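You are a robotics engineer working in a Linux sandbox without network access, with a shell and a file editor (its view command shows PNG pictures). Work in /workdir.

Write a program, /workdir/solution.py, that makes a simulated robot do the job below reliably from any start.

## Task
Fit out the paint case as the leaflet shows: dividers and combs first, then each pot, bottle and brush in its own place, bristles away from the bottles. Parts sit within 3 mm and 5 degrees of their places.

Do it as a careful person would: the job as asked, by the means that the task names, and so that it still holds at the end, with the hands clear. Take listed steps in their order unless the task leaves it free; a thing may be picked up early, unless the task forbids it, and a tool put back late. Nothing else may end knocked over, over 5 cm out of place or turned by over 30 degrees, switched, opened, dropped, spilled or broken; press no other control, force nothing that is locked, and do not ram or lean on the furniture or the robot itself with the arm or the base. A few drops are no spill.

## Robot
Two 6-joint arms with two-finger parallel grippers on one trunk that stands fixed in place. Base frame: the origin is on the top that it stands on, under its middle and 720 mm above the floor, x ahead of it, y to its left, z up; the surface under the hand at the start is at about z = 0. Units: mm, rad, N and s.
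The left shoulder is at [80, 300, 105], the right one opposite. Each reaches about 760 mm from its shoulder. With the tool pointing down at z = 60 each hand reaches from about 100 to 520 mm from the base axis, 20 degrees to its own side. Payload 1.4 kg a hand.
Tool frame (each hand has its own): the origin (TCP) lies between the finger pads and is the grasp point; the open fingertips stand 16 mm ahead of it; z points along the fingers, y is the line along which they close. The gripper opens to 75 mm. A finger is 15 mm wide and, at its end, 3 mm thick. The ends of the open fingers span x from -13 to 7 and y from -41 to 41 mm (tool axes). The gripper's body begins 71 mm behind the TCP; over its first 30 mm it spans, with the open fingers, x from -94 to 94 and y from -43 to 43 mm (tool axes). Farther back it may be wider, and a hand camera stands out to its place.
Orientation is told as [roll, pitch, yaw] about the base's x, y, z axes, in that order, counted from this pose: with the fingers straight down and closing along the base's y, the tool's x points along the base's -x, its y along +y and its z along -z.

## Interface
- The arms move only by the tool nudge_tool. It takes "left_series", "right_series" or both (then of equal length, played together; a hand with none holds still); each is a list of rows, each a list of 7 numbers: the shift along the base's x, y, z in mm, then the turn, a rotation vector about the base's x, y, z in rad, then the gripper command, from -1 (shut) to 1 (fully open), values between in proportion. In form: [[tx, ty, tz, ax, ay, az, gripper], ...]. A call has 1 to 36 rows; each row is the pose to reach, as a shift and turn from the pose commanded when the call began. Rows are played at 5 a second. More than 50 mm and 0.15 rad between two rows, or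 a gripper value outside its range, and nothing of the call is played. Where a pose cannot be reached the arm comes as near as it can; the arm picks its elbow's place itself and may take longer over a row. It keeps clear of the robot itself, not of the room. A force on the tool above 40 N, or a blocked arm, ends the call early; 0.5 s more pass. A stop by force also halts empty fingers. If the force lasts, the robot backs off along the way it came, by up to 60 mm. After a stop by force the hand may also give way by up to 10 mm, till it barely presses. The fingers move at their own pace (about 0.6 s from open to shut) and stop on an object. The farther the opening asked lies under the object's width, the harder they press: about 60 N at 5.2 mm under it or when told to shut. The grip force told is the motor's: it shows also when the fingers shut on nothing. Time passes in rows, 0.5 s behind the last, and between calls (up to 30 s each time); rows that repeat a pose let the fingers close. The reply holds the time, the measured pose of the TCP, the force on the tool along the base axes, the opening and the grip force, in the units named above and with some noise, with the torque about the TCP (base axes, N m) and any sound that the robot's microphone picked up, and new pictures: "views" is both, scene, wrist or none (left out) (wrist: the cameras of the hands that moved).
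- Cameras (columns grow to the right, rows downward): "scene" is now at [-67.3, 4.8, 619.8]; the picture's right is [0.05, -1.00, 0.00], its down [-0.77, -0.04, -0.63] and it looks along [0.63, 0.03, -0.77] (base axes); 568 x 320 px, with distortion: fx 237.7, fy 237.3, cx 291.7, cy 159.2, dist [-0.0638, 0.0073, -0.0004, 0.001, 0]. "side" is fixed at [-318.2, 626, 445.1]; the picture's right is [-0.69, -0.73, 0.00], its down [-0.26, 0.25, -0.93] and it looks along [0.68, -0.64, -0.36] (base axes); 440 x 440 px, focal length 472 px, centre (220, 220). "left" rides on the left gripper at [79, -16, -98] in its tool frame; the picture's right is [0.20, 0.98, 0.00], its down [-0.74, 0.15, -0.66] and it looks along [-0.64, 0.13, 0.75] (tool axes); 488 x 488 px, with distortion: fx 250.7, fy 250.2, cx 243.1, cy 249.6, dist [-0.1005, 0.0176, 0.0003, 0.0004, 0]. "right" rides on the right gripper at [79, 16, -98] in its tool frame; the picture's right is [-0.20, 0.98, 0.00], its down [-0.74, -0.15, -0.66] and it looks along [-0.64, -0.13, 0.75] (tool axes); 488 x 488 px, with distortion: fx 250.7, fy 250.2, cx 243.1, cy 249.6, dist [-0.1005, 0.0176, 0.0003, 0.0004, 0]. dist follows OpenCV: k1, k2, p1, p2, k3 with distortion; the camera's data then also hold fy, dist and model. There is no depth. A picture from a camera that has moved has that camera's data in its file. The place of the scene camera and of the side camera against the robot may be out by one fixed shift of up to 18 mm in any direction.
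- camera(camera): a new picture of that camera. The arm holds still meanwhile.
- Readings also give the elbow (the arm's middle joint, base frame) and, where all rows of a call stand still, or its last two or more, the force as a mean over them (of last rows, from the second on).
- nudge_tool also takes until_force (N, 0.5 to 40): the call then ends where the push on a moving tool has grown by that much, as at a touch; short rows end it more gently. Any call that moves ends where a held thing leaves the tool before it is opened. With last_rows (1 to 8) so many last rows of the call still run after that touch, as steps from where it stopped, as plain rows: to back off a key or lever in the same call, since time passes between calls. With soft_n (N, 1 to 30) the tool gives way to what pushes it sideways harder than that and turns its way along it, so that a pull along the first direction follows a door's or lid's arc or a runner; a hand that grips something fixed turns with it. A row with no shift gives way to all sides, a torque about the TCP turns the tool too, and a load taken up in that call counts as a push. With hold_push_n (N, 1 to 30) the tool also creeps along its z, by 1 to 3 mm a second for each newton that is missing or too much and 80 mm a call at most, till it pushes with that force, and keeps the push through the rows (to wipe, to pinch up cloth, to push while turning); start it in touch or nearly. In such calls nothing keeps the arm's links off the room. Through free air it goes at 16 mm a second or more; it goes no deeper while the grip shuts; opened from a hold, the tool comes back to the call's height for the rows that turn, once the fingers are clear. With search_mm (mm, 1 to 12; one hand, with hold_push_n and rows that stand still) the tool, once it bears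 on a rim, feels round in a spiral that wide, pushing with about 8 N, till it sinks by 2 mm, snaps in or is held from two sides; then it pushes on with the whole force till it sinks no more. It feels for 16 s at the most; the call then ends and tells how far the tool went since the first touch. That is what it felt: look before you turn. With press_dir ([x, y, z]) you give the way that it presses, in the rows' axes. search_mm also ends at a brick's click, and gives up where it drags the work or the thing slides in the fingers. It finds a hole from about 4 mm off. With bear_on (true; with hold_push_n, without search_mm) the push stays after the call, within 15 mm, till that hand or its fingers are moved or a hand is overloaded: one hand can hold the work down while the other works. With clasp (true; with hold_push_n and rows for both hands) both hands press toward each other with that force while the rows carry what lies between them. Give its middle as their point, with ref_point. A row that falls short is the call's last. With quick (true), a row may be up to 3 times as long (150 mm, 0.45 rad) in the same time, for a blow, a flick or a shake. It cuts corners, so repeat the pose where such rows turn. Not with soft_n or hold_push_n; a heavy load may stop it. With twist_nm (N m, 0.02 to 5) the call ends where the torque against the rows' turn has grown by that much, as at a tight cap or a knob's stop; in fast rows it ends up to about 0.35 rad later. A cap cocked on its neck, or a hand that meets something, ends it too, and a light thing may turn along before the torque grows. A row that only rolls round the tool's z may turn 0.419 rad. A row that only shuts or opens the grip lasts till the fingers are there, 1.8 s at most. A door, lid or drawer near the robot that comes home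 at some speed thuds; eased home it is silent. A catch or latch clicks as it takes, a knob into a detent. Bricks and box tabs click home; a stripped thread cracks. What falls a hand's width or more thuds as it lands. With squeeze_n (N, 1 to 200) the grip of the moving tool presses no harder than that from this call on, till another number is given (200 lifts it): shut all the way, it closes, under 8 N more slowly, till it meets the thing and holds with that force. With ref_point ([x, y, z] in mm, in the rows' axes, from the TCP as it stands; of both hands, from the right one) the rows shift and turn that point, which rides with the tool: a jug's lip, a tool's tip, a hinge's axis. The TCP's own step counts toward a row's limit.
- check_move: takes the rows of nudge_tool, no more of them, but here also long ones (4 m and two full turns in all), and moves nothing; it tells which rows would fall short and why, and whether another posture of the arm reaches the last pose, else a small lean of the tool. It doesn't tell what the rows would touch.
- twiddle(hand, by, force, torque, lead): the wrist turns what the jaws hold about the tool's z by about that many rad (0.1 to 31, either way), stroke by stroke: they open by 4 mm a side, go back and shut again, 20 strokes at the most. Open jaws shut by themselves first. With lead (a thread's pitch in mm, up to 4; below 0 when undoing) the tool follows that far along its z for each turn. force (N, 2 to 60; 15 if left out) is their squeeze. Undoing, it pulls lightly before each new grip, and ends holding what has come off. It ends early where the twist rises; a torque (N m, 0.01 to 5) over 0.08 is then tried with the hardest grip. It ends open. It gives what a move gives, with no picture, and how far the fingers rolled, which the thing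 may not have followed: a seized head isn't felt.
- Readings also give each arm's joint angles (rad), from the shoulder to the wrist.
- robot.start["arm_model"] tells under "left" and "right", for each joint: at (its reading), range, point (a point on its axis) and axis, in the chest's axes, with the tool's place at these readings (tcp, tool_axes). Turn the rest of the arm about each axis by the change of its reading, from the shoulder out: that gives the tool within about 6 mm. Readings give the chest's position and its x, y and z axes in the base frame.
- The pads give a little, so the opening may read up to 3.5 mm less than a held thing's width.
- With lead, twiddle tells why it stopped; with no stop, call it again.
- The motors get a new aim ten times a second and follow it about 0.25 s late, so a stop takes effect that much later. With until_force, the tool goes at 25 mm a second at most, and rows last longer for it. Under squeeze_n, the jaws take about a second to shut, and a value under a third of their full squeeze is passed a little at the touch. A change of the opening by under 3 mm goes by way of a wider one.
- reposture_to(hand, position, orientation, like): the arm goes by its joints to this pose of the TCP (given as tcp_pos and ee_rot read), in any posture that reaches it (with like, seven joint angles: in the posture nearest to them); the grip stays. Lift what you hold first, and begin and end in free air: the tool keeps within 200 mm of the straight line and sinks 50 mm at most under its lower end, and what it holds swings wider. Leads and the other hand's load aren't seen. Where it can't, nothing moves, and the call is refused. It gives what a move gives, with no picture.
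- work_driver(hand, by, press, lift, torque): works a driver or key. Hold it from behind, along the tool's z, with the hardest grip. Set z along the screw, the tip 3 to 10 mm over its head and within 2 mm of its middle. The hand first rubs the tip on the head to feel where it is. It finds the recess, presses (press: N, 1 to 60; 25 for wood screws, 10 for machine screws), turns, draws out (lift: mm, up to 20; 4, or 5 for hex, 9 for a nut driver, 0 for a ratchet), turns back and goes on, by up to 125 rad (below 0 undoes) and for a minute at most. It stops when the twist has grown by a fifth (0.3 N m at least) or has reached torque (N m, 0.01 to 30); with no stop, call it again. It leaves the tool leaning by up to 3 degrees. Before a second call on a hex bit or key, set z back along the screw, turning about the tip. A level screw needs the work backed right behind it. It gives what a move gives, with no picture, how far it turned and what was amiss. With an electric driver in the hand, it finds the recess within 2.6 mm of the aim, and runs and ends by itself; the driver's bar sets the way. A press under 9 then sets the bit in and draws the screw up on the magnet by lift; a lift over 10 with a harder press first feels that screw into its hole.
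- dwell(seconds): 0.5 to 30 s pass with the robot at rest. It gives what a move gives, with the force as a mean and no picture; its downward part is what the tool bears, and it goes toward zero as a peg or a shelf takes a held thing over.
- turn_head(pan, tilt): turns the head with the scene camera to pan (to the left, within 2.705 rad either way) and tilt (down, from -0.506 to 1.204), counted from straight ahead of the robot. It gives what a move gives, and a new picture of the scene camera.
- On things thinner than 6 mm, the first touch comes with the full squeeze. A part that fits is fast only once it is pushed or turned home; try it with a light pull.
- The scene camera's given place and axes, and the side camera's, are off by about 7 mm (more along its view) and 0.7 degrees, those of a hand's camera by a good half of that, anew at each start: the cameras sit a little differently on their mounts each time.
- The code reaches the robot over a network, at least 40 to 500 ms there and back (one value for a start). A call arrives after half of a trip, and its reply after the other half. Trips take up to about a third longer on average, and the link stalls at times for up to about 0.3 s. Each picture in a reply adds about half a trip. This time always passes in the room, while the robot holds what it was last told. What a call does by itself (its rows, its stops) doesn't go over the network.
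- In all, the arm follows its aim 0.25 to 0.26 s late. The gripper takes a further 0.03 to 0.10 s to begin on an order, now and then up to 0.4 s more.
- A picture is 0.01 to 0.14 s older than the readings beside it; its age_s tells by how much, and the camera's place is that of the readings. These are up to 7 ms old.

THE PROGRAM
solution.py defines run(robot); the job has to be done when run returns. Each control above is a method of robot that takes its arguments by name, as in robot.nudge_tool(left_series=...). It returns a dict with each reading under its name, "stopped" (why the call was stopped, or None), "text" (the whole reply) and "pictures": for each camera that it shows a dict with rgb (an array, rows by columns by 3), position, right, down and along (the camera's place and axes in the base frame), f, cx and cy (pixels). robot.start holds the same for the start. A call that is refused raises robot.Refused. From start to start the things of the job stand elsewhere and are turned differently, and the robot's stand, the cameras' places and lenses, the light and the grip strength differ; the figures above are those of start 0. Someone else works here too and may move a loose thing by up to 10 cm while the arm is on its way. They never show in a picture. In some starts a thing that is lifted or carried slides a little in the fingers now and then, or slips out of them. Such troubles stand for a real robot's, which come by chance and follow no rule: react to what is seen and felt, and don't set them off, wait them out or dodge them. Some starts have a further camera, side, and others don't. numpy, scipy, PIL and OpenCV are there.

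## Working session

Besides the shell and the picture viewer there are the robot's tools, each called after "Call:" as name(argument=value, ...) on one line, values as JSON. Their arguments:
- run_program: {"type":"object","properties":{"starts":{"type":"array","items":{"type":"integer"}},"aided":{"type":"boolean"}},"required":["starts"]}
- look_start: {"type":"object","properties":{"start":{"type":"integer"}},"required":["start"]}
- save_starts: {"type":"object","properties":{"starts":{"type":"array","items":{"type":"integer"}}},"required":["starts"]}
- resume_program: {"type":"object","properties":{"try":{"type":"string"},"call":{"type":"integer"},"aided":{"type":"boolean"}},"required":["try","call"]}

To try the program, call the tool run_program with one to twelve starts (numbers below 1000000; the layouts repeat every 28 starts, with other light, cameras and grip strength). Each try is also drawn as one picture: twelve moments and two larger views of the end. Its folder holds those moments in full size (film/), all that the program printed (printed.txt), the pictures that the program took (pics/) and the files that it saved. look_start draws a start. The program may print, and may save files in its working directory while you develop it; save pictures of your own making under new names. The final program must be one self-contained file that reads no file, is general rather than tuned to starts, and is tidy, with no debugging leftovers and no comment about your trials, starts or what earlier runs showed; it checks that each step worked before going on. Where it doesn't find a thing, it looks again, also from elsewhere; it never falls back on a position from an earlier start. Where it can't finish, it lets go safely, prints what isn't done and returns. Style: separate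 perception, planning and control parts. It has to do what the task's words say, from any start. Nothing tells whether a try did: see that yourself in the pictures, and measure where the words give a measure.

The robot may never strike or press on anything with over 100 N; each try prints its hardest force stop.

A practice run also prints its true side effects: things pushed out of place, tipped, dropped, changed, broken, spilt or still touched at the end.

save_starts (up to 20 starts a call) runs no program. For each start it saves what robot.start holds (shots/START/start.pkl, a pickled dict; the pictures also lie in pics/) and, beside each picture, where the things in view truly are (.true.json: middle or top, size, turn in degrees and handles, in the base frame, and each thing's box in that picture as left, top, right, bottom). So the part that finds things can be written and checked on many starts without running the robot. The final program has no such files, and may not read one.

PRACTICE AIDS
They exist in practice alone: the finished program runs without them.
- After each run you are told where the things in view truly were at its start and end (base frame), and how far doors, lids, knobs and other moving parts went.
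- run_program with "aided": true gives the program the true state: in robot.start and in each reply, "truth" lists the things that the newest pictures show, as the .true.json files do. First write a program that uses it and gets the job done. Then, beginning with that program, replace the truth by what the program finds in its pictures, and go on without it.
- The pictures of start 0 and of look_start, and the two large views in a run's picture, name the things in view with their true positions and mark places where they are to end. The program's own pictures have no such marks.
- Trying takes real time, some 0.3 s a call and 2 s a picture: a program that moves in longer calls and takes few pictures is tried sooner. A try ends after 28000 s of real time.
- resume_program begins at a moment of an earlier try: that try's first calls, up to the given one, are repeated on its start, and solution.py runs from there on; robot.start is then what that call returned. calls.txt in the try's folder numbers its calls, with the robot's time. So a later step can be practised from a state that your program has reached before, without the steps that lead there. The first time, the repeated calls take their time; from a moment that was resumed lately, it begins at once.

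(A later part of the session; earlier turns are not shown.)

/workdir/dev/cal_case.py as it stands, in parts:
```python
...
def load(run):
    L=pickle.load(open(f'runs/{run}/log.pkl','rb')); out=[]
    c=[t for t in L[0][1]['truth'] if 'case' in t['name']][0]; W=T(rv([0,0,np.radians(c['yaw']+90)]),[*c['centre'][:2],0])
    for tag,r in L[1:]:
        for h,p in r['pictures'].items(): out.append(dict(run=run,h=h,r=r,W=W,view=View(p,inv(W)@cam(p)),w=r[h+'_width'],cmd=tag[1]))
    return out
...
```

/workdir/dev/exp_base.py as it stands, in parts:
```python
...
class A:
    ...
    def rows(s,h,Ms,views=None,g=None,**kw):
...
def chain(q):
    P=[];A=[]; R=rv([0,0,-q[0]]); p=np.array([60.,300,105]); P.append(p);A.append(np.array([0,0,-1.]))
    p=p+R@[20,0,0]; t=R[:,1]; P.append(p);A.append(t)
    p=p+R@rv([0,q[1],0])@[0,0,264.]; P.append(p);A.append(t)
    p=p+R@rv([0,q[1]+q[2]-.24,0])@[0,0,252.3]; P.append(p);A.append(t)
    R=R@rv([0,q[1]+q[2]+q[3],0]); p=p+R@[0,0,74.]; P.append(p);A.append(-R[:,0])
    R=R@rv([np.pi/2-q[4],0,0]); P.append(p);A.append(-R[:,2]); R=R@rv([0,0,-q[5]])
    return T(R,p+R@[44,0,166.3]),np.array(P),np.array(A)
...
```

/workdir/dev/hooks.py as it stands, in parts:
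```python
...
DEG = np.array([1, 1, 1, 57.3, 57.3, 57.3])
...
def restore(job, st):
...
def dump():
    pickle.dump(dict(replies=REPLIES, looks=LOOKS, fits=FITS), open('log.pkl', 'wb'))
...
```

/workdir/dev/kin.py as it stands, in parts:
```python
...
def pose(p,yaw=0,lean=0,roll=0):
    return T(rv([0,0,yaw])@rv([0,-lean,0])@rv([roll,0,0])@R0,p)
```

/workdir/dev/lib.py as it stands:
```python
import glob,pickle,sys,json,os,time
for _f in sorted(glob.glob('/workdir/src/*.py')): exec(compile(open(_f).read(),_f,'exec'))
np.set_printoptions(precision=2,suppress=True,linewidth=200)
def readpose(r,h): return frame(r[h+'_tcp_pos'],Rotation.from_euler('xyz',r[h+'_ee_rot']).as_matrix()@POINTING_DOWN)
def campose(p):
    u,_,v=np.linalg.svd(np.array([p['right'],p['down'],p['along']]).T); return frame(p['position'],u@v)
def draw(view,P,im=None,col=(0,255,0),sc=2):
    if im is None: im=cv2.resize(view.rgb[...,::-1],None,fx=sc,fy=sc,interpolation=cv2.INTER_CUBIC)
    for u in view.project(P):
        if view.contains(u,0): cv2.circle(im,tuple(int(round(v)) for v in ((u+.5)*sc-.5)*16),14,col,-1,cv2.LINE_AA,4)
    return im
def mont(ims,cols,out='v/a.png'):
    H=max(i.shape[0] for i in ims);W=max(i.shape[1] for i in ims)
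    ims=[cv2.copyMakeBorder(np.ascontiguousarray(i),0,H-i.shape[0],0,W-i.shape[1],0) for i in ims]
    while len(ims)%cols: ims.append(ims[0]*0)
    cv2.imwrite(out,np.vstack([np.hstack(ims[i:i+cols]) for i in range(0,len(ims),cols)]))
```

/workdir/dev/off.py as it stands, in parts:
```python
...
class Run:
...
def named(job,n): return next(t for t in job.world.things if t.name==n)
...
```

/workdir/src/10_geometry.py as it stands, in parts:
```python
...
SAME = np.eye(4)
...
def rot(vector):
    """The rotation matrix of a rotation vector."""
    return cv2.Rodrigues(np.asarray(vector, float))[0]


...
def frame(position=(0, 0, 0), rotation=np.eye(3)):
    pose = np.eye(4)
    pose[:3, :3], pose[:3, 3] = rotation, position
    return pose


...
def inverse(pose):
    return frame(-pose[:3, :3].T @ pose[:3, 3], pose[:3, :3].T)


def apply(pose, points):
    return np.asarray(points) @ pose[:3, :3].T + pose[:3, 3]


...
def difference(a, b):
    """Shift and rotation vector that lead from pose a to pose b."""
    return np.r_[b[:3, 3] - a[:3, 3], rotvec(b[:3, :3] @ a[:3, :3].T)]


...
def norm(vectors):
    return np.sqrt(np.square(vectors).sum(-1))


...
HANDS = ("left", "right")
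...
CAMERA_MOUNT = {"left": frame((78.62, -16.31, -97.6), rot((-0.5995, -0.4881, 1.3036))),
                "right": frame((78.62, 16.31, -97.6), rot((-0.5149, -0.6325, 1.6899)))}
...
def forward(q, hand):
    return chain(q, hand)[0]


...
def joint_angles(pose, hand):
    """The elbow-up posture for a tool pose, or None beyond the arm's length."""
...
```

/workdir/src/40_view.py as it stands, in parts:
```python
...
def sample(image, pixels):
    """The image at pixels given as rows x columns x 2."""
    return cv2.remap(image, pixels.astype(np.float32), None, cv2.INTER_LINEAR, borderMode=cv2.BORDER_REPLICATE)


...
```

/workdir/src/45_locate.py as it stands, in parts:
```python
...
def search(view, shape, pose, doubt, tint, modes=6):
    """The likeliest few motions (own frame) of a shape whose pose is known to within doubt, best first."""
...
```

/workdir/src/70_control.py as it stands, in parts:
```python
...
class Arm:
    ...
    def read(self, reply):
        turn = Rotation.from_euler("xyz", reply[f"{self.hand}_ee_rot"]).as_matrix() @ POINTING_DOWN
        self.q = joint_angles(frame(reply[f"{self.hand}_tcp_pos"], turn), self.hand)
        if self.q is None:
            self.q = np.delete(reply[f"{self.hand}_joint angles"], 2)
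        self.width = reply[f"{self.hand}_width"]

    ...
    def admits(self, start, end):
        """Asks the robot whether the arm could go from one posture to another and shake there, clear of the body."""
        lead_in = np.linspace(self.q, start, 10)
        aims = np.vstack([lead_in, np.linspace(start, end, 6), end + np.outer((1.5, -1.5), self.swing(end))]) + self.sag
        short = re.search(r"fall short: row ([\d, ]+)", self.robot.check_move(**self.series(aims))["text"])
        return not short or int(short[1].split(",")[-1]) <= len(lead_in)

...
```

View /workdir/runs/038_start55/film.png

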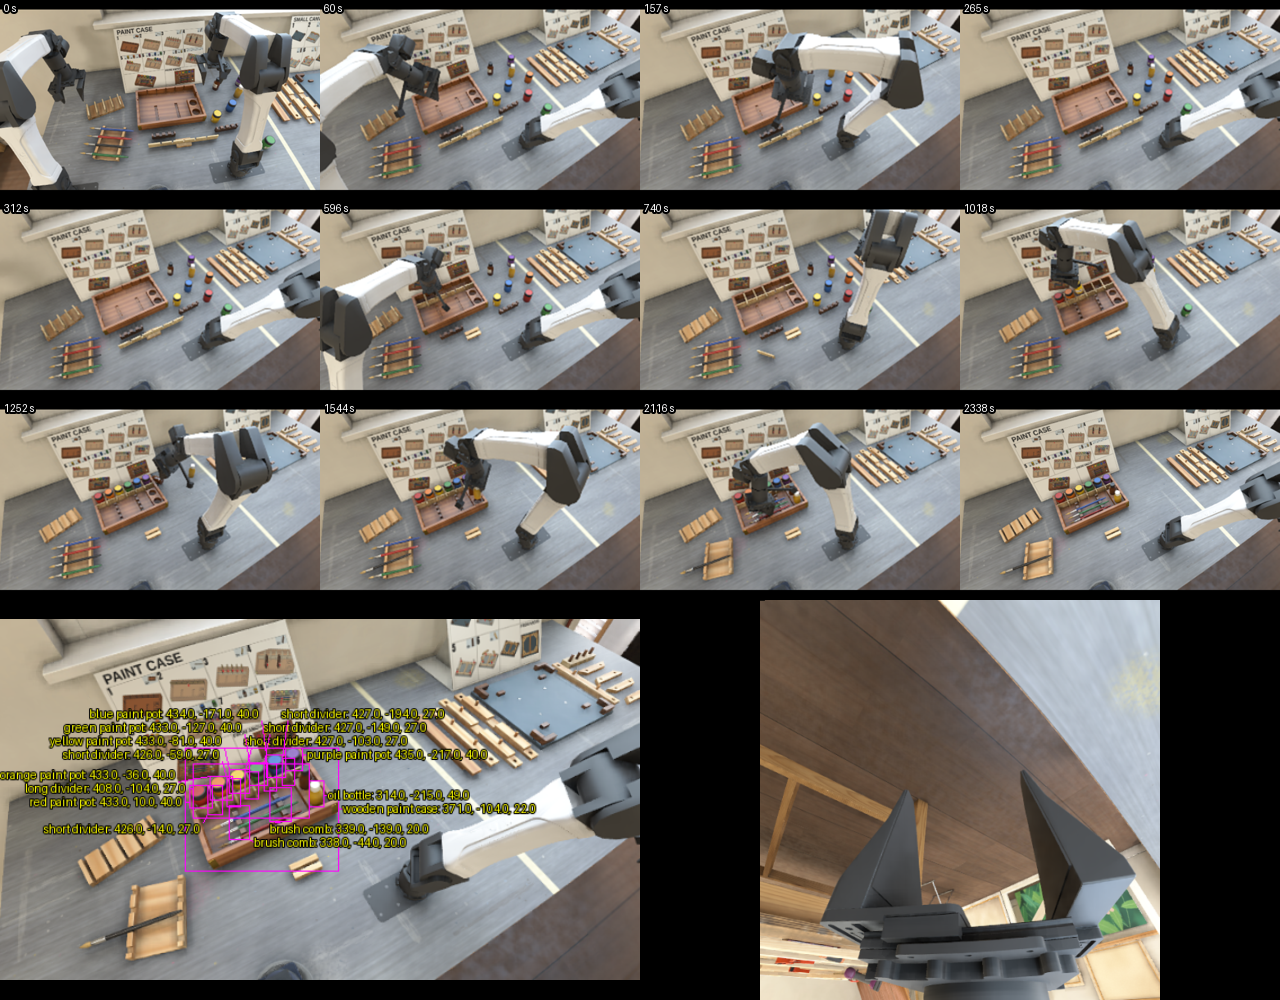

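```bash
cd /workdir && awk '$1>=795 && $1<=866' runs/038_start55/log.txt | cut -c1-150; cat dev/off.py; awk '$1>=90 && $1<=100' runs/038_start55/log.txt | cut -c1-150
```

```text
795   locate ['case'] e0.88 c0.55 s1.42 sh0.69 [ 0.41 -0.04 -0.66 -0.37  0.38 -0.02] 2.6s
795   locate ['oil bottle'] e0.95 c0.66 s1.62 sh0.70 [ 0.5   0.71 -0.48 -0.14  0.15 -0.  ] 0.3s
795   measured oil bottle [ 0.98  0.14 -0.49  0.01  0.2  -0.  ]
795 inspected oil bottle [ 0.98  0.14 -0.49  0.01  0.2  -0.  ]
795 checkpoint done oil bottle wall 2304
795 plan black brush left 0.63 False 18.80 [-10.     0.     8.     0.47  -0.     3.11]
803   locate ['brush rack'] e0.70 c0.72 s1.73 sh0.95 [-1.12 -0.21 -3.33  0.55 -0.   -0.04] 1.1s
803   locate ['black brush'] e0.47 c0.05 s0.37 sh0.70 [-0.12 -0.71  0.18 -0.    0.01  0.19] 0.4s
803   locate ['black brush'] e0.62 c0.13 s0.66 sh0.68 [  2.8   -7.45 -15.35  -0.46   3.83   7.7 ] 0.4s
806   locate ['brush rack'] e0.69 c0.68 s1.62 sh1.00 [ 1.45  1.71 -6.3   0.72 -0.27  0.61] 1.3s
806   locate ['black brush'] e0.36 c0.02 s0.46 sh0.98 [ 2.34 -1.01 -0.08  0.04  0.04 -1.27] 0.4s
806   locate ['black brush'] e0.78 c0.06 s0.74 sh0.63 [ 6.39 -5.34 -9.05 -0.37 -3.4   7.04] 0.4s
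806   locate ['black brush'] e0.66 c0.16 s0.87 sh0.90 [ 6.28 -5.12 -2.23 -0.    1.71  7.33] 0.4s
806   locate ['black brush'] e0.72 c0.69 s1.49 sh0.88 [ 5.54  1.82  1.17  0.   -0.09  1.3 ] 0.2s
806   locate ['black brush'] e0.69 c0.74 s1.44 sh0.85 [-1.93 -2.11  1.86 -0.    0.11  0.95] 0.3s
806   locate ['black brush'] e0.51 c0.81 s1.21 sh0.85 [-13.02   1.2    0.43   0.25   0.5  -26.63] 0.3s
806   locate ['black brush'] e0.63 c0.57 s1.20 sh0.83 [  3.55  -0.25   0.36  -0.05  -0.24 -12.74] 0.3s
806 plan black brush right 4.69 False 18.80 [-10.    0.   13.    0.   -0.3   0. ]
813   locate ['black brush'] e0.35 c0.52 s0.89 sh0.86 [  8.88 -29.21   1.08   0.     0.01  -0.72] 0.4s
813   locate ['black brush'] e0.78 c0.63 s1.08 sh0.46 [-7.05 -0.06 -0.44  0.   -0.02  0.71] 0.2s
813   locate ['black brush'] e0.64 c0.65 s0.95 sh0.41 [-3.98  0.37  0.59  0.   -0.    1.04] 0.3s
813   locate ['black brush'] e0.69 c0.64 s1.01 sh0.46 [-2.31 -0.53 -0.4  -0.    0.01  0.9 ] 0.3s
813   locate ['black brush'] e0.55 c0.55 s0.84 sh0.46 [-4.13  1.02  0.84 -0.    0.04  1.17] 0.2s
813 plan black brush None inf False None None
813 TROUBLE black brush the black brush is out of reach
827   locate ['black brush'] e0.37 c0.65 s1.06 sh1.00 [ 2.96 20.69 -1.47 -0.01  0.1   4.6 ] 0.6s
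827   locate ['black brush'] e0.56 c0.75 s1.35 sh1.00 [ 3.33  0.35  1.68  0.   -0.01  0.11] 0.5s
827   locate ['black brush'] e0.60 c0.67 s1.24 sh0.90 [-11.57   1.36   1.98  -0.01  -0.07  -5.07] 0.3s
827   locate ['black brush'] e0.67 c0.60 s1.23 sh0.98 [ 6.21 -3.93  1.93 -0.   -0.09 -0.74] 0.3s
827   locate ['black brush'] e0.54 c0.63 s1.22 sh1.00 [12.27  0.23  1.18 -0.   -0.04 -0.24] 0.3s
860 plan black brush left 10.19 True 18.80 [-10.   0.  13.   0.   0.   0.]
864   locate ['black brush'] e0.50 c0.68 s1.14 sh0.81 [ -4.57 -13.12  -0.01  -0.    -0.01  -0.5 ] 0.4s
864   locate ['black brush'] e0.61 c0.78 s1.43 sh0.84 [-2.41 -1.48  0.52  0.    0.02 -0.48] 0.2s
864   locate ['black brush'] e0.58 c0.78 s1.41 sh0.86 [ 0.9   0.96  0.13 -0.   -0.01 -0.35] 0.3s
864   locate ['black brush'] e0.58 c0.74 s1.27 sh0.69 [ 3.51  1.29  0.48 -0.   -0.03 -0.43] 0.3s
864   locate ['black brush'] e0.48 c0.59 s0.62 sh0.38 [  6.67   6.72   0.34   0.01   0.04 -15.1 ] 0.2s
864 plan black brush None inf False None None
864 TROUBLE black brush the black brush is out of reach
# offline replay helpers
exec(open('dev/lib.py').read())
OFFLINE=True; exec(open('dev/hooks.py').read()); locate=_locate; Arm.look=_look
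def note(*a): pass
class Dummy:
    Refused=Exception
    def __init__(s,start): s.start=start
class Run:
    def __init__(s,name):
        s.dir=sorted(glob.glob('/workdir/runs/'+name+'*'),key=len)[0] if not os.path.isdir('/workdir/runs/'+name) else '/workdir/runs/'+name
        s.L=pickle.load(open(s.dir+'/log.pkl','rb')); s.R={c:r for c,n,k,r in s.L['replies']}; s.K={c:(n,k) for c,n,k,r in s.L['replies']}
        s.shots=[c for c,n,kw,r in s.L['replies'] if r['pictures'] and n!='start']
        s.files=sorted((f for f in glob.glob(s.dir+'/pics/*.png') if not f.split('/')[-1].startswith('000_')),key=lambda f:int(f.split('/')[-1].split('_')[0]))[-len(s.shots):]
        s.looks={c:(h,st) for c,h,st in s.L['looks']}
        s.job=Job(Dummy(pickle.load(open('/workdir/shots/0/start.pkl','rb')))); JOB[0]=s.job
    def picture(s,c):
        p=dict(next(iter(s.R[c]['pictures'].values()))); p['rgb']=np.ascontiguousarray(cv2.imread(s.files[s.shots.index(c)])[...,::-1]); return p
    def at(s,c):
        h,st=s.looks[c]; restore(s.job,pickle.loads(pickle.dumps(st))); arm=s.job.arms[HANDS.index(h)]; arm.picture=lambda: s.picture(c)
        return s.job,arm,arm.look()
    def q(s,c,h):
        while h+'_tcp_pos' not in s.R[c]: c-=1
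        return joint_angles(readpose(s.R[c],h),h)
def state(run,tag):
    "the job at the checkpoint with that tag"
    d='/workdir/runs/'+run
    c=[l.split()[0] for l in open(d+'/log.txt') if 'checkpoint '+tag in l][-1]
    job=Job(Dummy(pickle.load(open('/workdir/shots/0/start.pkl','rb')))); JOB[0]=job; restore(job,d+'/state_%s.pkl'%c); return job
def named(job,n): return next(t for t in job.world.things if t.name==n)
def culprit(room,q):
    joints = chain(q, room.arm.hand)[1]
    links = np.vstack([np.linspace(joints[2], joints[3], 5), joints[4]])
    points = np.vstack([apply(room.arm.calibration.tool(q), room.points), links]); radii = np.r_[room.radii, [42.0] * len(links)]
    out=[((points[:,2]-radii).min(),'table',int((points[:,2]-radii).argmin()))]
    names={id(t.shape):t.name for t in JOB[0].world.things}|{id(TRUNK):'trunk',id(WALL):'wall'}
    for shape,back in room.solids:
        own=shape is SHOULDER[room.arm.hand]
        d=shape.distance(apply(back,points))-radii
        if own: d=d[:-len(links)]
        out.append((d.min(),names.get(id(shape),'own shoulder' if own else 'other arm'),int(d.argmin())))
    d,n,i=min(out); return '%.1f %s %s'%(d,n,'cam' if i<4 else 'link' if i>=len(room.points) else room.points[i].round())
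97   locate ['brush rack'] e0.75 c0.78 s1.82 sh0.95 [-2.34  6.11 -4.45  0.44 -0.25 -0.6 ] 1.1s
97   locate ['brush rack'] e0.75 c0.77 s1.83 sh0.95 [-1.67 -6.07 -4.47  0.46 -0.24  0.34] 0.9s
97   locate ['brush rack'] e0.55 c0.63 s1.32 sh0.95 [ 0.53  6.15 -2.97  1.01  0.88  2.39] 0.6s
97   locate ['brush rack'] e0.52 c0.44 s1.15 sh0.98 [ 1.35 -7.47 -4.77 -0.58  0.27  0.25] 0.6s
97   locate ['brush rack'] e0.31 c0.46 s0.90 sh0.97 [-0.32 -0.38 -2.29  0.28  0.2   0.4 ] 0.6s
97 brushes (2, 0, 3, 1) [0.75 0.62 0.97 0.69 1.41 0.69 0.75 0.72 0.73 0.71 0.72 1.45 0.77 1.46 0.71 0.8 ] [np.float64(1.0), np.float64(1.0), np.float6
```

```bash
cd /workdir && python -c "
from PIL import Image
im=Image.open('runs/038_start55/film.png')
out=Image.new('RGB',(1600,400))
for k,b in enumerate([(35,520,115,590),(355,520,435,590),(675,520,755,590),(60,860,220,980)]):
    out.paste(im.crop(b).resize((400,400*(b[3]-b[1])//(b[2]-b[0])),Image.LANCZOS),(400*k,0))
out.save('v/a.png')
"; awk 'NR>=795 && NR<=815' runs/038_start55/calls.txt | cut -c1-110; cat > /tmp/a.py <<'E'
exec(open('dev/off.py').read())
r=Run('038_start55')
for c in (803,806,813,827,864,1069,1075,1086,1118,1126,1133):
    if c not in r.looks: continue
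    h,st=r.looks[c]; restore(r.job,st); w=r.job.world; b=named(r.job,'black brush')
    print(c,h,b.holder and b.holder.name,b.tumbled,b.sure, b.known and difference(SAME,inverse(w.brush_rack.pose)@b.pose)*DEG, w.brush_rack.pose[:3,3])
E
OMP_NUM_THREADS=1 python /tmp/a.py; grep -l "nowhere\|made out" runs/03[5-8]*/log.txt | wc -l
```

```text
795 1568.3 s camera
796 1578.8 s nudge_tool
797 1580.7 s nudge_tool
798 1583.4 s nudge_tool
799 1586.1 s nudge_tool
800 1588.9 s nudge_tool
801 1590.4 s nudge_tool
802 1591.7 s dwell
803 1592.0 s camera
804 1596.6 s nudge_tool
805 1597.9 s dwell
806 1598.2 s camera
807 1608.6 s nudge_tool
808 1611.5 s nudge_tool
809 1614.0 s nudge_tool
810 1618.6 s nudge_tool
811 1623.0 s nudge_tool
812 1624.4 s dwell
813 1624.7 s camera
814 1631.4 s dwell
815 1632.4 s reposture_to
803 left brush rack False True [ 2.9 18.  20.   0.   0.   0. ] [235.7  168.02  -4.47]
806 left brush rack False False [ 2.9 18.  20.   0.   0.   0. ] [235.71 166.83  -3.33]
813 right None False True [ -56.7  -151.62   14.51   -0.85   -0.32  -75.71] [234.48 168.61  -6.3 ]
827 left None False False [ -88.25 -166.31   13.23   -0.81   -0.27  -76.3 ] [234.48 168.61  -6.3 ]
864 left None False True [ -61.88 -198.78   15.64   -0.8    -0.27  -76.9 ] [234.48 168.61  -6.3 ]
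1069 left None False False [ -87.2  -134.09   10.45   -0.19    0.47  103.22] [232.87 167.47  -3.93]
1126 left None False False [ -72.79 -164.75   12.88   -0.47   -0.2   -75.78] [232.87 167.47  -3.93]
1133 left None False False [ -71.88 -180.05    8.96   -0.47   -0.21  -75.72] [232.87 167.47  -3.93]
17
```

View /workdir/v/a.png

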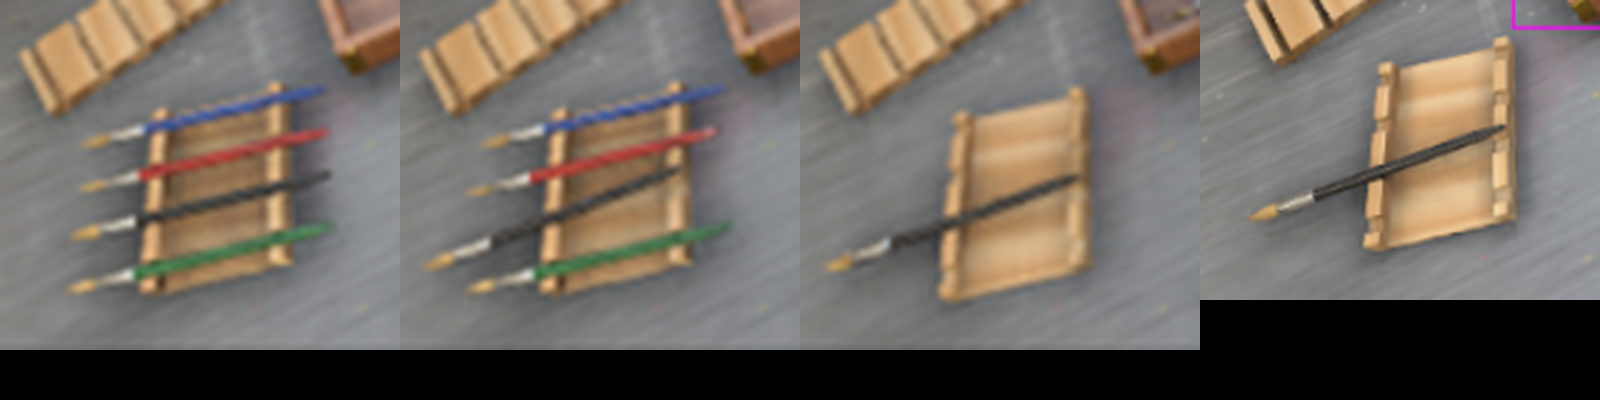

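```bash
cd /workdir && awk '/done comb 2/{f=1} f' runs/038_start52/log.txt | grep "red pot\|admitted\|!!" | grep -v "locate\|  step\|  over\|measured" | cut -c1-260 | head -30; cat dev/e5.py; cat > /tmp/a.py <<'E'
exec(open('dev/off.py').read())
r=Run('038_start52')
import collections
C=collections.Counter()
for c,n,k,rep in r.L['replies']:
    if n=='check_move':
        t=[l for l in rep['text'].split('\n')][0]
        C[re.sub(r'-?\d+(\.\d+)?','#',re.sub(r'(\d+, )+\d+','N',t))[:260]]+=1
for t,n in C.most_common(8): print(n,t)
E
OMP_NUM_THREADS=1 python /tmp/a.py; for d in runs/03[78]*; do echo -n "${d: -2}:$(grep -c check_move $d/calls.txt) "; done
```

```text
268 plan red pot left 1.77 False 50 [ 0.   0.  56.   0.  -0.3  0. ]
274 not admitted [ 1.56  0.64  0.98  1.34  1.33 -1.05]
467 plan red pot left 2.91 False 50 [ 0.    0.   56.    0.   -0.45  0.  ]
472 !! nudge_tool None ["left hand out of reach, approached as far as the arm can: row 7 (row 7: the arm would meet the robot's body; short by 3.0 mm and 0.0 rad)"]
472 TROUBLE red pot the left arm was stopped: out of reach
874 plan red pot left 5.79 False 50 [ 0.    0.   56.    0.   -0.45  0.  ]
878 not admitted [ 1.57  0.38  1.4   0.88  1.48 -0.25]
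1659 plan red pot None inf False None None
1659 TROUBLE red pot the red pot is out of reach
2076 plan red pot left 6.16 False 50 [ 0.   0.  56.   0.  -0.6  0. ]
2080 not admitted [ 1.55  0.24  1.69  0.62  1.43 -0.25]
2472 plan red pot left 11.15 False 50 [ 0.    0.   56.    0.   -0.45  0.  ]
2476 not admitted [ 1.57  0.37  1.43  0.87  1.47 -0.25]
3257 plan red pot None inf False None None
3257 TROUBLE red pot the red pot is out of reach
3261 checkpoint done red pot wall 4259
3553 plan red pot left 1.80 False 50 [ 0.   0.  56.   0.   0.4  0. ]
3559 not admitted [1.33 0.66 1.08 1.36 1.19 1.56]
3764 plan red pot left 2.93 False 50 [ 0.    0.   56.    0.   -0.45  0.  ]
3769 not admitted [ 1.57  0.35  1.45  0.88  1.49 -0.24]
4555 plan red pot None inf False None None
4555 TROUBLE red pot the red pot is out of reach
4957 plan red pot left 7.84 False 50 [ 0.    0.   56.    0.   -0.45  0.  ]
4967 checkpoint lined up red pot wall 6784
4979 inspected red pot [-0.57  0.57 -0.    0.01  0.01  0.  ]
4979 checkpoint done red pot wall 6833
# injected drops: the fingers open on the way
DROPS = []; DICE = [None]
_travel = Arm.travel
def travel(self, route):
    job = JOB[0]; load = job.load_of(self)
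    if not (load and load.name in DROPS): return _travel(self, route)
    DROPS.remove(load.name)
    corners = [self.aim, *(q + self.sag for q in route)]
    aims = [q for a, b in zip(corners, corners[1:]) for q in steps_between(a, b, self.hand, 44, 0.135)]
    aims = np.array([self.aim, *aims, aims[-1], aims[-1]]); aims = (aims[:-2] + 2 * aims[1:-1] + aims[2:]) / 4
    k = int(DICE[0].integers(1, len(aims))); k0 = max(0, k - 4)
    self.play(list(aims[:k0])); rest = aims[k0:k + 2]
    s = self.series(rest); rows = s[self.hand + '_series']
    for row in rows[k - k0:]: row[6] = min(1, 2 * (load.span(load.grip) + 16) / 75 - 1)
    self.read(self.robot.nudge_tool(**s)); self.aim = rest[-1]
    self.opening = load.span(load.grip) + 16; self.play([self.aim] * 2); self.open_to(0)
    note('DROPPED', load.name, 'row', k, 'of', len(aims), self.pose[:3, 3])
    raise Trouble('injected slip')
Arm.travel = travel
def drop_run(robot, plan):
    job = begin(robot); DICE[0] = np.random.default_rng(int(abs(sum(robot.start['left_tcp_pos'])) * 1000 + robot.start['pictures']['scene']['rgb'].sum()))
    try:
        job.prepare(); checkpoint('prepared')
        for name, chance in plan(DICE[0]):
            part = next(p for p in job.world.parts if p.name == name)
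            if DICE[0].random() < chance: DROPS.append(name)
            try: job.fit(part)
            except Trouble as t: note('ESCAPED', t)
            note('RESULT', name, part.fitted)
            if name == 'long divider' and not part.fitted: break
    except Exception: traceback.print_exc()
    dump(); job.finish(); dump(); print('calls', CALLS[0], 'wall %.0f' % (time.time() - T0))
def run(robot):
    drop_run(robot, lambda dice: [('long divider', .2), ('short divider 1', 0), ('short divider 2', 0), ('red pot', 1), ('orange pot', 1), (dice.choice(['brown bottle', 'oil bottle']), .7), (dice.choice(['yellow pot', 'green pot', 'blue pot', 'purple pot']), 1)])
1044 right hand would fall short: row N (row #: the arm would meet the other arm; short by # mm and # rad; no clear posture reaches the last pose from here)
564 left hand would fall short: row N (row #: the arm would meet the robot's body; short by # mm and # rad; no clear posture reaches the last pose from here; it does with the tool turned by [#, #.N.#] rad about the base axes)
534 right hand would fall short: row N (row #: joint N at its end (# is at the shoulder); short by # mm and # rad; no clear posture reaches the last pose from here)
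512 right hand would fall short: row N (row #: joint # at its end (# is at the shoulder); short by # mm and # rad; no clear posture reaches the last pose from here)
211 right hand would fall short: row N (row #: joint N at its end (# is at the shoulder); short by # mm and # rad; no clear posture reaches the last pose from here; it does with the tool turned by [#, #, #] rad about the base axes)
172 left hand would fall short: row N (row #: the arm would meet the robot's body; short by # mm and # rad; no clear posture reaches the last pose from here)
166 right hand would fall short: row N (row #: the arm would meet the other arm; short by # mm and # rad; no clear posture reaches the last pose from here; it does with the tool turned by [#, #, #] rad about the base axes)
157 right hand would fall short: row N (row #: the arm would meet the other arm; short by # mm and # rad; no clear posture reaches the last pose from here; it does with the tool turned by [#, #.N.#] rad about the base axes)
40:207 41:59 42:22 43:148 44:54 45:299 46:175 47:228 48:90 49:22 50:21 51:117 52:4366 53:23 54:38 55:225 56:34 57:21 58:20 59:294 60:282 61:21 62:64 63:60 
```

```bash
cd /workdir && cat > dev/body1.py <<'E'
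exec(open('dev/off.py').read())
data=[]; shown=0
for d in sorted(glob.glob('/workdir/runs/03[0-9]_*')):
    if not os.path.exists(d+'/log.pkl'): continue
    L=pickle.load(open(d+'/log.pkl','rb')); last={}
    for c,n,k,rep in L['replies']:
        for h in HANDS:
            if h+'_tcp_pos' in rep: last[h]=readpose(rep,h)
        if n=='check_move':
            h='left' if 'left_series' in k else 'right'; rows=np.array(k[h+'_series']); t=rep['text'].split('\n')[0]
            if len(rows)!=18: continue
            # first row is reading + sag
            here=last[h]; P0=frame(here[:3,3]-rows[0,:3],rot(rows[0,3:6]).T@here[:3,:3])
            qs=[joint_angles(frame(P0[:3,3]+r[:3],rot(r[3:6])@P0[:3,:3]),h) for r in rows]
            m=re.search(r"fall short: row ([\d, ]+)",t); short=[int(x) for x in m[1].split(',')] if m else []
            data.append((d[-11:],c,h,qs,short,t))
pickle.dump(data,open('dev/checks.pkl','wb')); print(len(data))
import random; random.seed(1)
s=[x for x in data if x[0]=='038_start52']
for x in random.sample([x for x in s if x[2]=='right'],8)+random.sample([x for x in s if x[2]=='left'],4): print(x[1],x[2],x[3][0],x[3][15],forward(x[3][15],x[2])[:3,3].round(),x[5][16:200])
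print([(x[1],x[2],x[3][15]) for x in s if (not x[4] or x[4][-1]<=10) and norm(forward(x[3][15],x[2])[:2,3]-(52,-150))<30][:14])
E
OMP_NUM_THREADS=1 python dev/body1.py; grep -h "plan blue pot\|admitted" runs/038_start60/log.txt | cut -c1-100;  grep -h "plan yellow pot\|admitted" runs/038_start62/log.txt | cut -c1-100
```

```text
9334
996 right [-2.2   0.5   1.15  1.4   1.57 -0.  ] [ 1.6  -0.57  2.5   1.03  1.31 -1.04] [  48. -150.   52.]  fall short: row 7, 8, 9, 10, 11, 12, 13, 14, 15, 16, 17, 18 (row 7: joint 4, 6 at its end (1 is at the shoulder); short by 53.0 mm and 3.107 rad; no clear posture reaches the last pos
3635 right [-2.2   0.49  1.15  1.39  1.57  0.01] [ 1.98 -0.68  2.56  1.    2.1   1.1 ] [  47. -145.   57.]  fall short: row 6, 7, 8, 9, 10, 11, 12, 13, 14, 15, 16, 17, 18 (row 6: the arm would meet the other arm; short by 65.0 mm and 0.209 rad; no clear posture reaches the last pose from he
4882 right [-2.2   0.49  1.15  1.39  1.57  0.01] [ 1.86 -0.67  2.56  1.01  1.96  0.99] [  47. -155.   52.]  fall short: row 8, 9, 10, 11, 12, 13, 14, 15, 16, 17, 18 (row 8: the arm would meet the other arm; short by 45.0 mm and 0.192 rad; no clear posture reaches the last pose from here; it
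4677 right [-2.2   0.49  1.15  1.39  1.57  0.01] [ 1.59 -0.5   2.47  1.15  1.26 -1.59] [  48. -151.   52.]  fall short: row 7, 8, 9, 10, 11, 12, 13, 14, 15, 16, 17, 18 (row 7: joint 4, 6 at its end (1 is at the shoulder); short by 49.0 mm and 2.74 rad; no clear posture reaches the last pose
604 right [-2.2   0.5   1.15  1.4   1.57 -0.  ] [ 1.71 -0.46  2.44  1.19  1.86  1.67] [  45. -153.   53.]  fall short: row 9, 10, 11, 12, 13, 14, 15, 16, 17, 18 (row 9: the arm would meet the other arm; short by 37.0 mm and 0.122 rad; no clear posture reaches the last pose from here)
1635 right [-2.2   0.5   1.15  1.4   1.57 -0.  ] [ 2.05 -0.7   2.59  1.03  2.13  1.16] [  46. -154.   52.]  fall short: row 8, 9, 10, 11, 12, 13, 14, 15, 16, 17, 18 (row 8: the arm would meet the other arm; short by 27.0 mm and 0.105 rad; no clear posture reaches the last pose from here)
910 right [-2.2   0.5   1.15  1.4   1.57 -0.  ] [ 1.7  -0.58  2.47  1.05  1.8   0.85] [  47. -153.   61.]  fall short: row 9, 10, 11, 12, 13, 14, 15, 16, 17, 18 (row 9: the arm would meet the other arm; short by 35.0 mm and 0.157 rad; no clear posture reaches the last pose from here)
2948 right [-2.2   0.5   1.15  1.4   1.57  0.  ] [ 2.24 -0.19  2.38  1.19  1.86 -0.9 ] [  45. -152.   60.]  fall short: row 7, 8, 9, 10, 11, 12, 13, 14, 15, 16, 17, 18 (row 7: joint 6 at its end (1 is at the shoulder); short by 58.0 mm and 3.037 rad; no clear posture reaches the last pose f
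4518 left [ 1.57  0.35  1.45  0.88  1.49 -0.24] [ 1.48  0.28  1.97  0.06  1.12 -0.43] [  45. -167.   64.] fall short: row 16, 17 (row 16: the arm would meet the robot's body; short by 4.0 mm and 0.0 rad; another posture of the arm reaches the last pose)
4720 left [ 1.42  0.2   1.67  0.65  1.34 -0.27] [ 1.5   0.58  1.39  0.85  1.06 -1.06] [  46. -169.   52.] fall short: row 15, 16, 17, 18 (row 15: the arm would meet the robot's body; short by 13.0 mm and 0.0 rad; no clear posture reaches the last pose from here; it does with the tool turne
3894 left [ 1.57  0.35  1.45  0.88  1.49 -0.24] [ 1.55  0.63  1.27  0.98  1.2  -1.04] [  44. -168.   53.] fall short: row 15, 16, 17, 18 (row 15: the arm would meet the robot's body; short by 12.0 mm and 0.0 rad; no clear posture reaches the last pose from here; it does with the tool turne
2114 left [ 1.55  0.24  1.69  0.62  1.43 -0.25] [ 1.55  0.62  1.25  1.01  1.2  -1.04] [  45. -167.   64.] fall short: row 16, 17 (row 16: the arm would meet the robot's body; short by 11.0 mm and 0.0 rad; no clear posture reaches the last pose from here; it does with the tool turned by [-0
[(287, 'left', array([1.61, 0.63, 1.24, 0.95, 1.59, 0.02])), (310, 'left', array([ 1.59,  0.49,  1.48,  0.7 ,  1.48, -0.23])), (340, 'left', array([ 1.58,  0.37,  1.7 ,  0.46,  1.44, -0.23])), (362, 'left', array([ 1.56,  0.28,  1.9 ,  0.21,  1.4 , -0.21])), (375, 'left', array([ 1.7 ,  0.67,  1.22,  1.22,  1.58, -1.98])), (376, 'left', array([1.61, 0.63, 1.27, 0.91, 1.59, 0.02])), (403, 'left', array([ 1.59,  0.49,  1.51,  0.67,  1.48, -0.23])), (436, 'left', array([ 1.55,  0.21,  2.08, -0.06,  1.36, -0.19])), (440, 'left', array([ 1.58,  0.38,  1.73,  0.42,  1.44, -0.23])), (465, 'left', array([ 1.56,  0.29,  1.92,  0.17,  1.4 , -0.21])), (471, 'left', array([ 1.59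,  0.5 ,  1.46,  0.71,  1.49, -0.23])), (515, 'left', array([ 1.59,  0.5 ,  1.46,  0.71,  1.49, -0.23])), (710, 'left', array([ 1.59,  0.5 ,  1.46,  0.71,  1.49, -0.23])), (1703, 'left', array([ 1.6 ,  0.5 ,  1.47,  0.7 ,  1.49, -0.23]))]
408 plan blue pot left 2.22 False 50 [ 0.   0.  56.   0.   0.4  0. ]
412 plan blue pot left 2.69 True 50 [ 5.45  0.   21.6   0.    2.25  0.  ]
420 plan blue pot left 3.00 False 50 [ 0.   0.  56.   0.   0.4  0. ]
425 not admitted [1.34 0.73 0.97 1.42 1.18 1.63]
686 plan blue pot left 5.31 False 50 [ 0.    0.   56.    0.   -0.45  0.  ]
353 plan yellow pot left 1.50 False 50 [ 0.   0.  56.   0.  -0.3  0. ]
384 plan yellow pot left 0.29 False 50 [ 0.   0.  56.   0.  -0.3  0. ]
```

```bash
cd /workdir && cat > dev/body2.py <<'E'
exec(open('dev/off.py').read())
data=pickle.load(open('dev/checks.pkl','rb')); S={}
for d,c,h,qs,short,t in data:
    if short and ("robot's body" not in t or short[0]<=10): continue
    for i in (9,12,15,16,17):
        if (not short or i+1<short[0]) and qs[i] is not None: S[(h,*np.round(qs[i]*50))]=(h,qs[i],0)
    if short and qs[short[0]-1] is not None: S[(h,*np.round(qs[short[0]-1]*50))]=(h,qs[short[0]-1],max(1,float(re.search(r'short by (\S+) mm',t)[1])))
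S=list(S.values()); print(len(S),sum(s[2]>0 for s in S))
pickle.dump(S,open('dev/body.pkl','wb'))
import random; random.seed(0)
bad=[s for s in S if 0<s[2]<5]
for h,q,m in sorted(random.sample(bad,36),key=lambda s:(s[0],forward(s[1],s[0])[1,3])):
    T,J=chain(q,h); print(h,q,'tcp',T[:3,3].round(),'cam',apply(T,CAMERA_MOUNT[h][:3,3]).round(),'wrist',J[4].round(),'j3',J[3].round(),m)
E
OMP_NUM_THREADS=1 python dev/body2.py
```

```text
13222 400
left [ 1.53  0.72  1.05  1.24  1.16 -1.34] tcp [  51. -169.   72.] cam [ 155. -124.  127.] wrist [  77. -155.  241.] j3 [  77. -145.  315.] 3.0
left [ 1.47  0.69  1.13  1.19  1.01 -1.39] tcp [  53. -168.   70.] cam [ 164. -122.  109.] wrist [ 103. -148.  234.] j3 [ 102. -138.  307.] 4.0
left [ 1.58  0.55  1.42  0.74  1.46 -0.21] tcp [  47. -168.   54.] cam [ 60. -54. 109.] wrist [  57. -137.  223.] j3 [  57. -106.  290.] 4.0
left [ 1.6   0.51  1.48  0.68  1.49 -0.23] tcp [  44. -168.   54.] cam [ 58. -53. 104.] wrist [  49. -131.  222.] j3 [ 50. -98. 288.] 4.0
left [ 1.52  0.34  1.81  0.31  1.21 -0.46] tcp [  45. -168.   64.] cam [ 93. -52.  79.] wrist [ 82. -93. 214.] j3 [ 79. -46. 271.] 4.0
left [ 1.55  0.25  2.07 -0.09  1.37 -0.2 ] tcp [  46. -168.   56.] cam [ 63. -42.  52.] wrist [ 69. -64. 192.] j3 [ 67.  -6. 237.] 4.0
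left [ 1.48  0.28  1.97  0.06  1.12 -0.43] tcp [  45. -167.   64.] cam [ 93. -51.  61.] wrist [ 93. -74. 200.] j3 [ 88. -20. 251.] 4.0
left [1.44 0.71 1.12 1.26 1.39 1.69] tcp [  48. -167.   72.] cam [  -7. -194.  182.] wrist [ 118. -144.  227.] j3 [ 117. -140.  301.] 3.0
left [ 1.55  0.25  2.07 -0.09  1.37 -0.2 ] tcp [  45. -167.   56.] cam [ 61. -42.  52.] wrist [ 68. -63. 191.] j3 [ 67.  -5. 237.] 4.0
left [ 1.51  0.33  1.81  0.31  1.21 -0.47] tcp [  45. -167.   64.] cam [ 93. -51.  80.] wrist [ 82. -91. 215.] j3 [ 79. -44. 272.] 4.0
left [ 1.48  0.68  1.14  1.18  1.   -1.39] tcp [  51. -167.   70.] cam [ 163. -120.  108.] wrist [ 103. -147.  233.] j3 [ 102. -137.  307.] 4.0
left [ 1.55  0.42  1.62  0.54  1.29 -0.49] tcp [  45. -167.   66.] cam [ 91. -54.  99.] wrist [  70. -111.  227.] j3 [ 69. -72. 289.] 4.0
left [ 1.56  0.31  1.9   0.17  1.41 -0.22] tcp [  45. -166.   56.] cam [ 61. -42.  70.] wrist [ 63. -83. 206.] j3 [ 62. -32. 259.] 4.0
left [ 1.48  0.27  1.98  0.06  1.12 -0.43] tcp [  45. -166.   65.] cam [ 94. -50.  61.] wrist [ 93. -73. 201.] j3 [ 88. -18. 251.] 4.0
left [ 1.47  0.67  1.15  1.17  1.   -1.39] tcp [  51. -165.   71.] cam [ 163. -119.  108.] wrist [ 103. -145.  233.] j3 [ 102. -135.  307.] 4.0
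left [ 1.43  0.51  1.47  0.8   0.91 -1.09] tcp [  54. -165.   70.] cam [153. -89.  89.] wrist [ 119. -120.  223.] j3 [116. -95. 292.] 4.0
left [ 1.46  0.68  1.14  1.19  1.   -1.41] tcp [  58. -165.   71.] cam [ 170. -118.  109.] wrist [ 110. -145.  234.] j3 [ 109. -136.  308.] 4.0
left [1.44 0.69 1.15 1.25 1.39 1.68] tcp [  47. -165.   72.] cam [  -7. -191.  183.] wrist [ 118. -142.  227.] j3 [ 117. -137.  301.] 3.0
left [ 1.54  0.41  1.64  0.54  1.29 -0.5 ] tcp [  50. -163.   64.] cam [ 95. -51.  98.] wrist [  74. -109.  226.] j3 [ 73. -70. 289.] 4.0
left [ 1.56  0.32  1.89  0.2   1.4  -0.16] tcp [  42. -163.   53.] cam [ 54. -39.  71.] wrist [ 64. -85. 204.] j3 [ 63. -35. 259.] 4.0
left [1.38 0.57 1.43 1.02 1.19 1.96] tcp [  50. -163.   71.] cam [  30. -198.  191.] wrist [ 141. -111.  208.] j3 [ 139. -102.  281.] 3.0
left [ 1.43  0.5   1.49  0.79  0.9  -1.09] tcp [  52. -163.   70.] cam [152. -87.  88.] wrist [ 119. -117.  222.] j3 [115. -91. 291.] 4.0
left [ 1.47  0.66  1.16  1.19  1.   -1.4 ] tcp [  54. -160.   73.] cam [ 165. -114.  111.] wrist [ 105. -142.  236.] j3 [ 104. -132.  309.] 3.0
left [ 1.41  0.66  1.22  1.15  0.85 -1.45] tcp [  55. -159.   71.] cam [ 171. -113.   91.] wrist [ 129. -135.  224.] j3 [ 128. -127.  298.] 3.0
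left [ 1.41  0.5   1.5   0.8   0.9  -1.11] tcp [  60. -159.   70.] cam [159. -83.  88.] wrist [ 126. -114.  222.] j3 [122. -89. 291.] 4.0
left [1.38 0.04 2.16 0.64 2.   0.92] tcp [155.   4.  36.] cam [41. 33. 83.] wrist [115.  20. 203.] j3 [111.  42. 273.] 3.0
left [1.38 0.03 2.17 0.64 2.   0.92] tcp [155.   6.  36.] cam [41. 35. 82.] wrist [114.  22. 203.] j3 [110.  44. 273.] 3.0
left [ 0.88 -0.13  2.37  1.22  1.25  0.81] tcp [ 69. 157.  61.] cam [ 41. 140. 182.] wrist [181. 152. 191.] j3 [196. 134. 261.] 4.0
left [ 0.86 -0.18  2.42  1.19  1.21  0.78] tcp [ 67. 158.  59.] cam [ 38. 147. 182.] wrist [179. 162. 190.] j3 [192. 146. 261.] 4.0
left [ 2.16 -0.25  2.4   1.24  1.88 -0.97] tcp [ 69. 159.  68.] cam [103. 169. 189.] wrist [-37. 155. 204.] j3 [-47. 139. 275.] 4.0
left [ 1.17 -0.57  2.45  1.22  1.11 -1.45] tcp [ 80. 162.  68.] cam [172. 232. 120.] wrist [112. 178. 236.] j3 [111. 181. 310.] 4.0
left [ 1.2  -0.64  2.48  1.15  1.15 -1.14] tcp [ 79. 165.  67.] cam [151. 253. 122.] wrist [105. 183. 236.] j3 [101. 194. 309.] 4.0
left [ 0.52 -0.56  2.45  1.41  1.16  1.25] tcp [ 82. 167. 103.] cam [ 74. 133. 224.] wrist [164. 241. 235.] j3 [175. 235. 308.] 4.0
left [ 0.39 -0.56  2.51  0.83  1.64  0.15] tcp [225. 239.  55.] cam [114. 245. 117.] wrist [204. 241. 226.] j3 [179. 251. 295.] 4.0
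right [-0.35 -0.7   2.52  1.17  1.7   0.65] tcp [ 158. -331.   59.] cam [ 122. -240.  139.] wrist [ 166. -339.  231.] j3 [ 156. -335.  304.] 3.0
right [ 0.49 -0.35  2.44  1.25  1.24  1.06] tcp [ 112. -171.   72.] cam [  93. -134.  192.] wrist [ 198. -227.  210.] j3 [ 211. -220.  283.] 3.0
```

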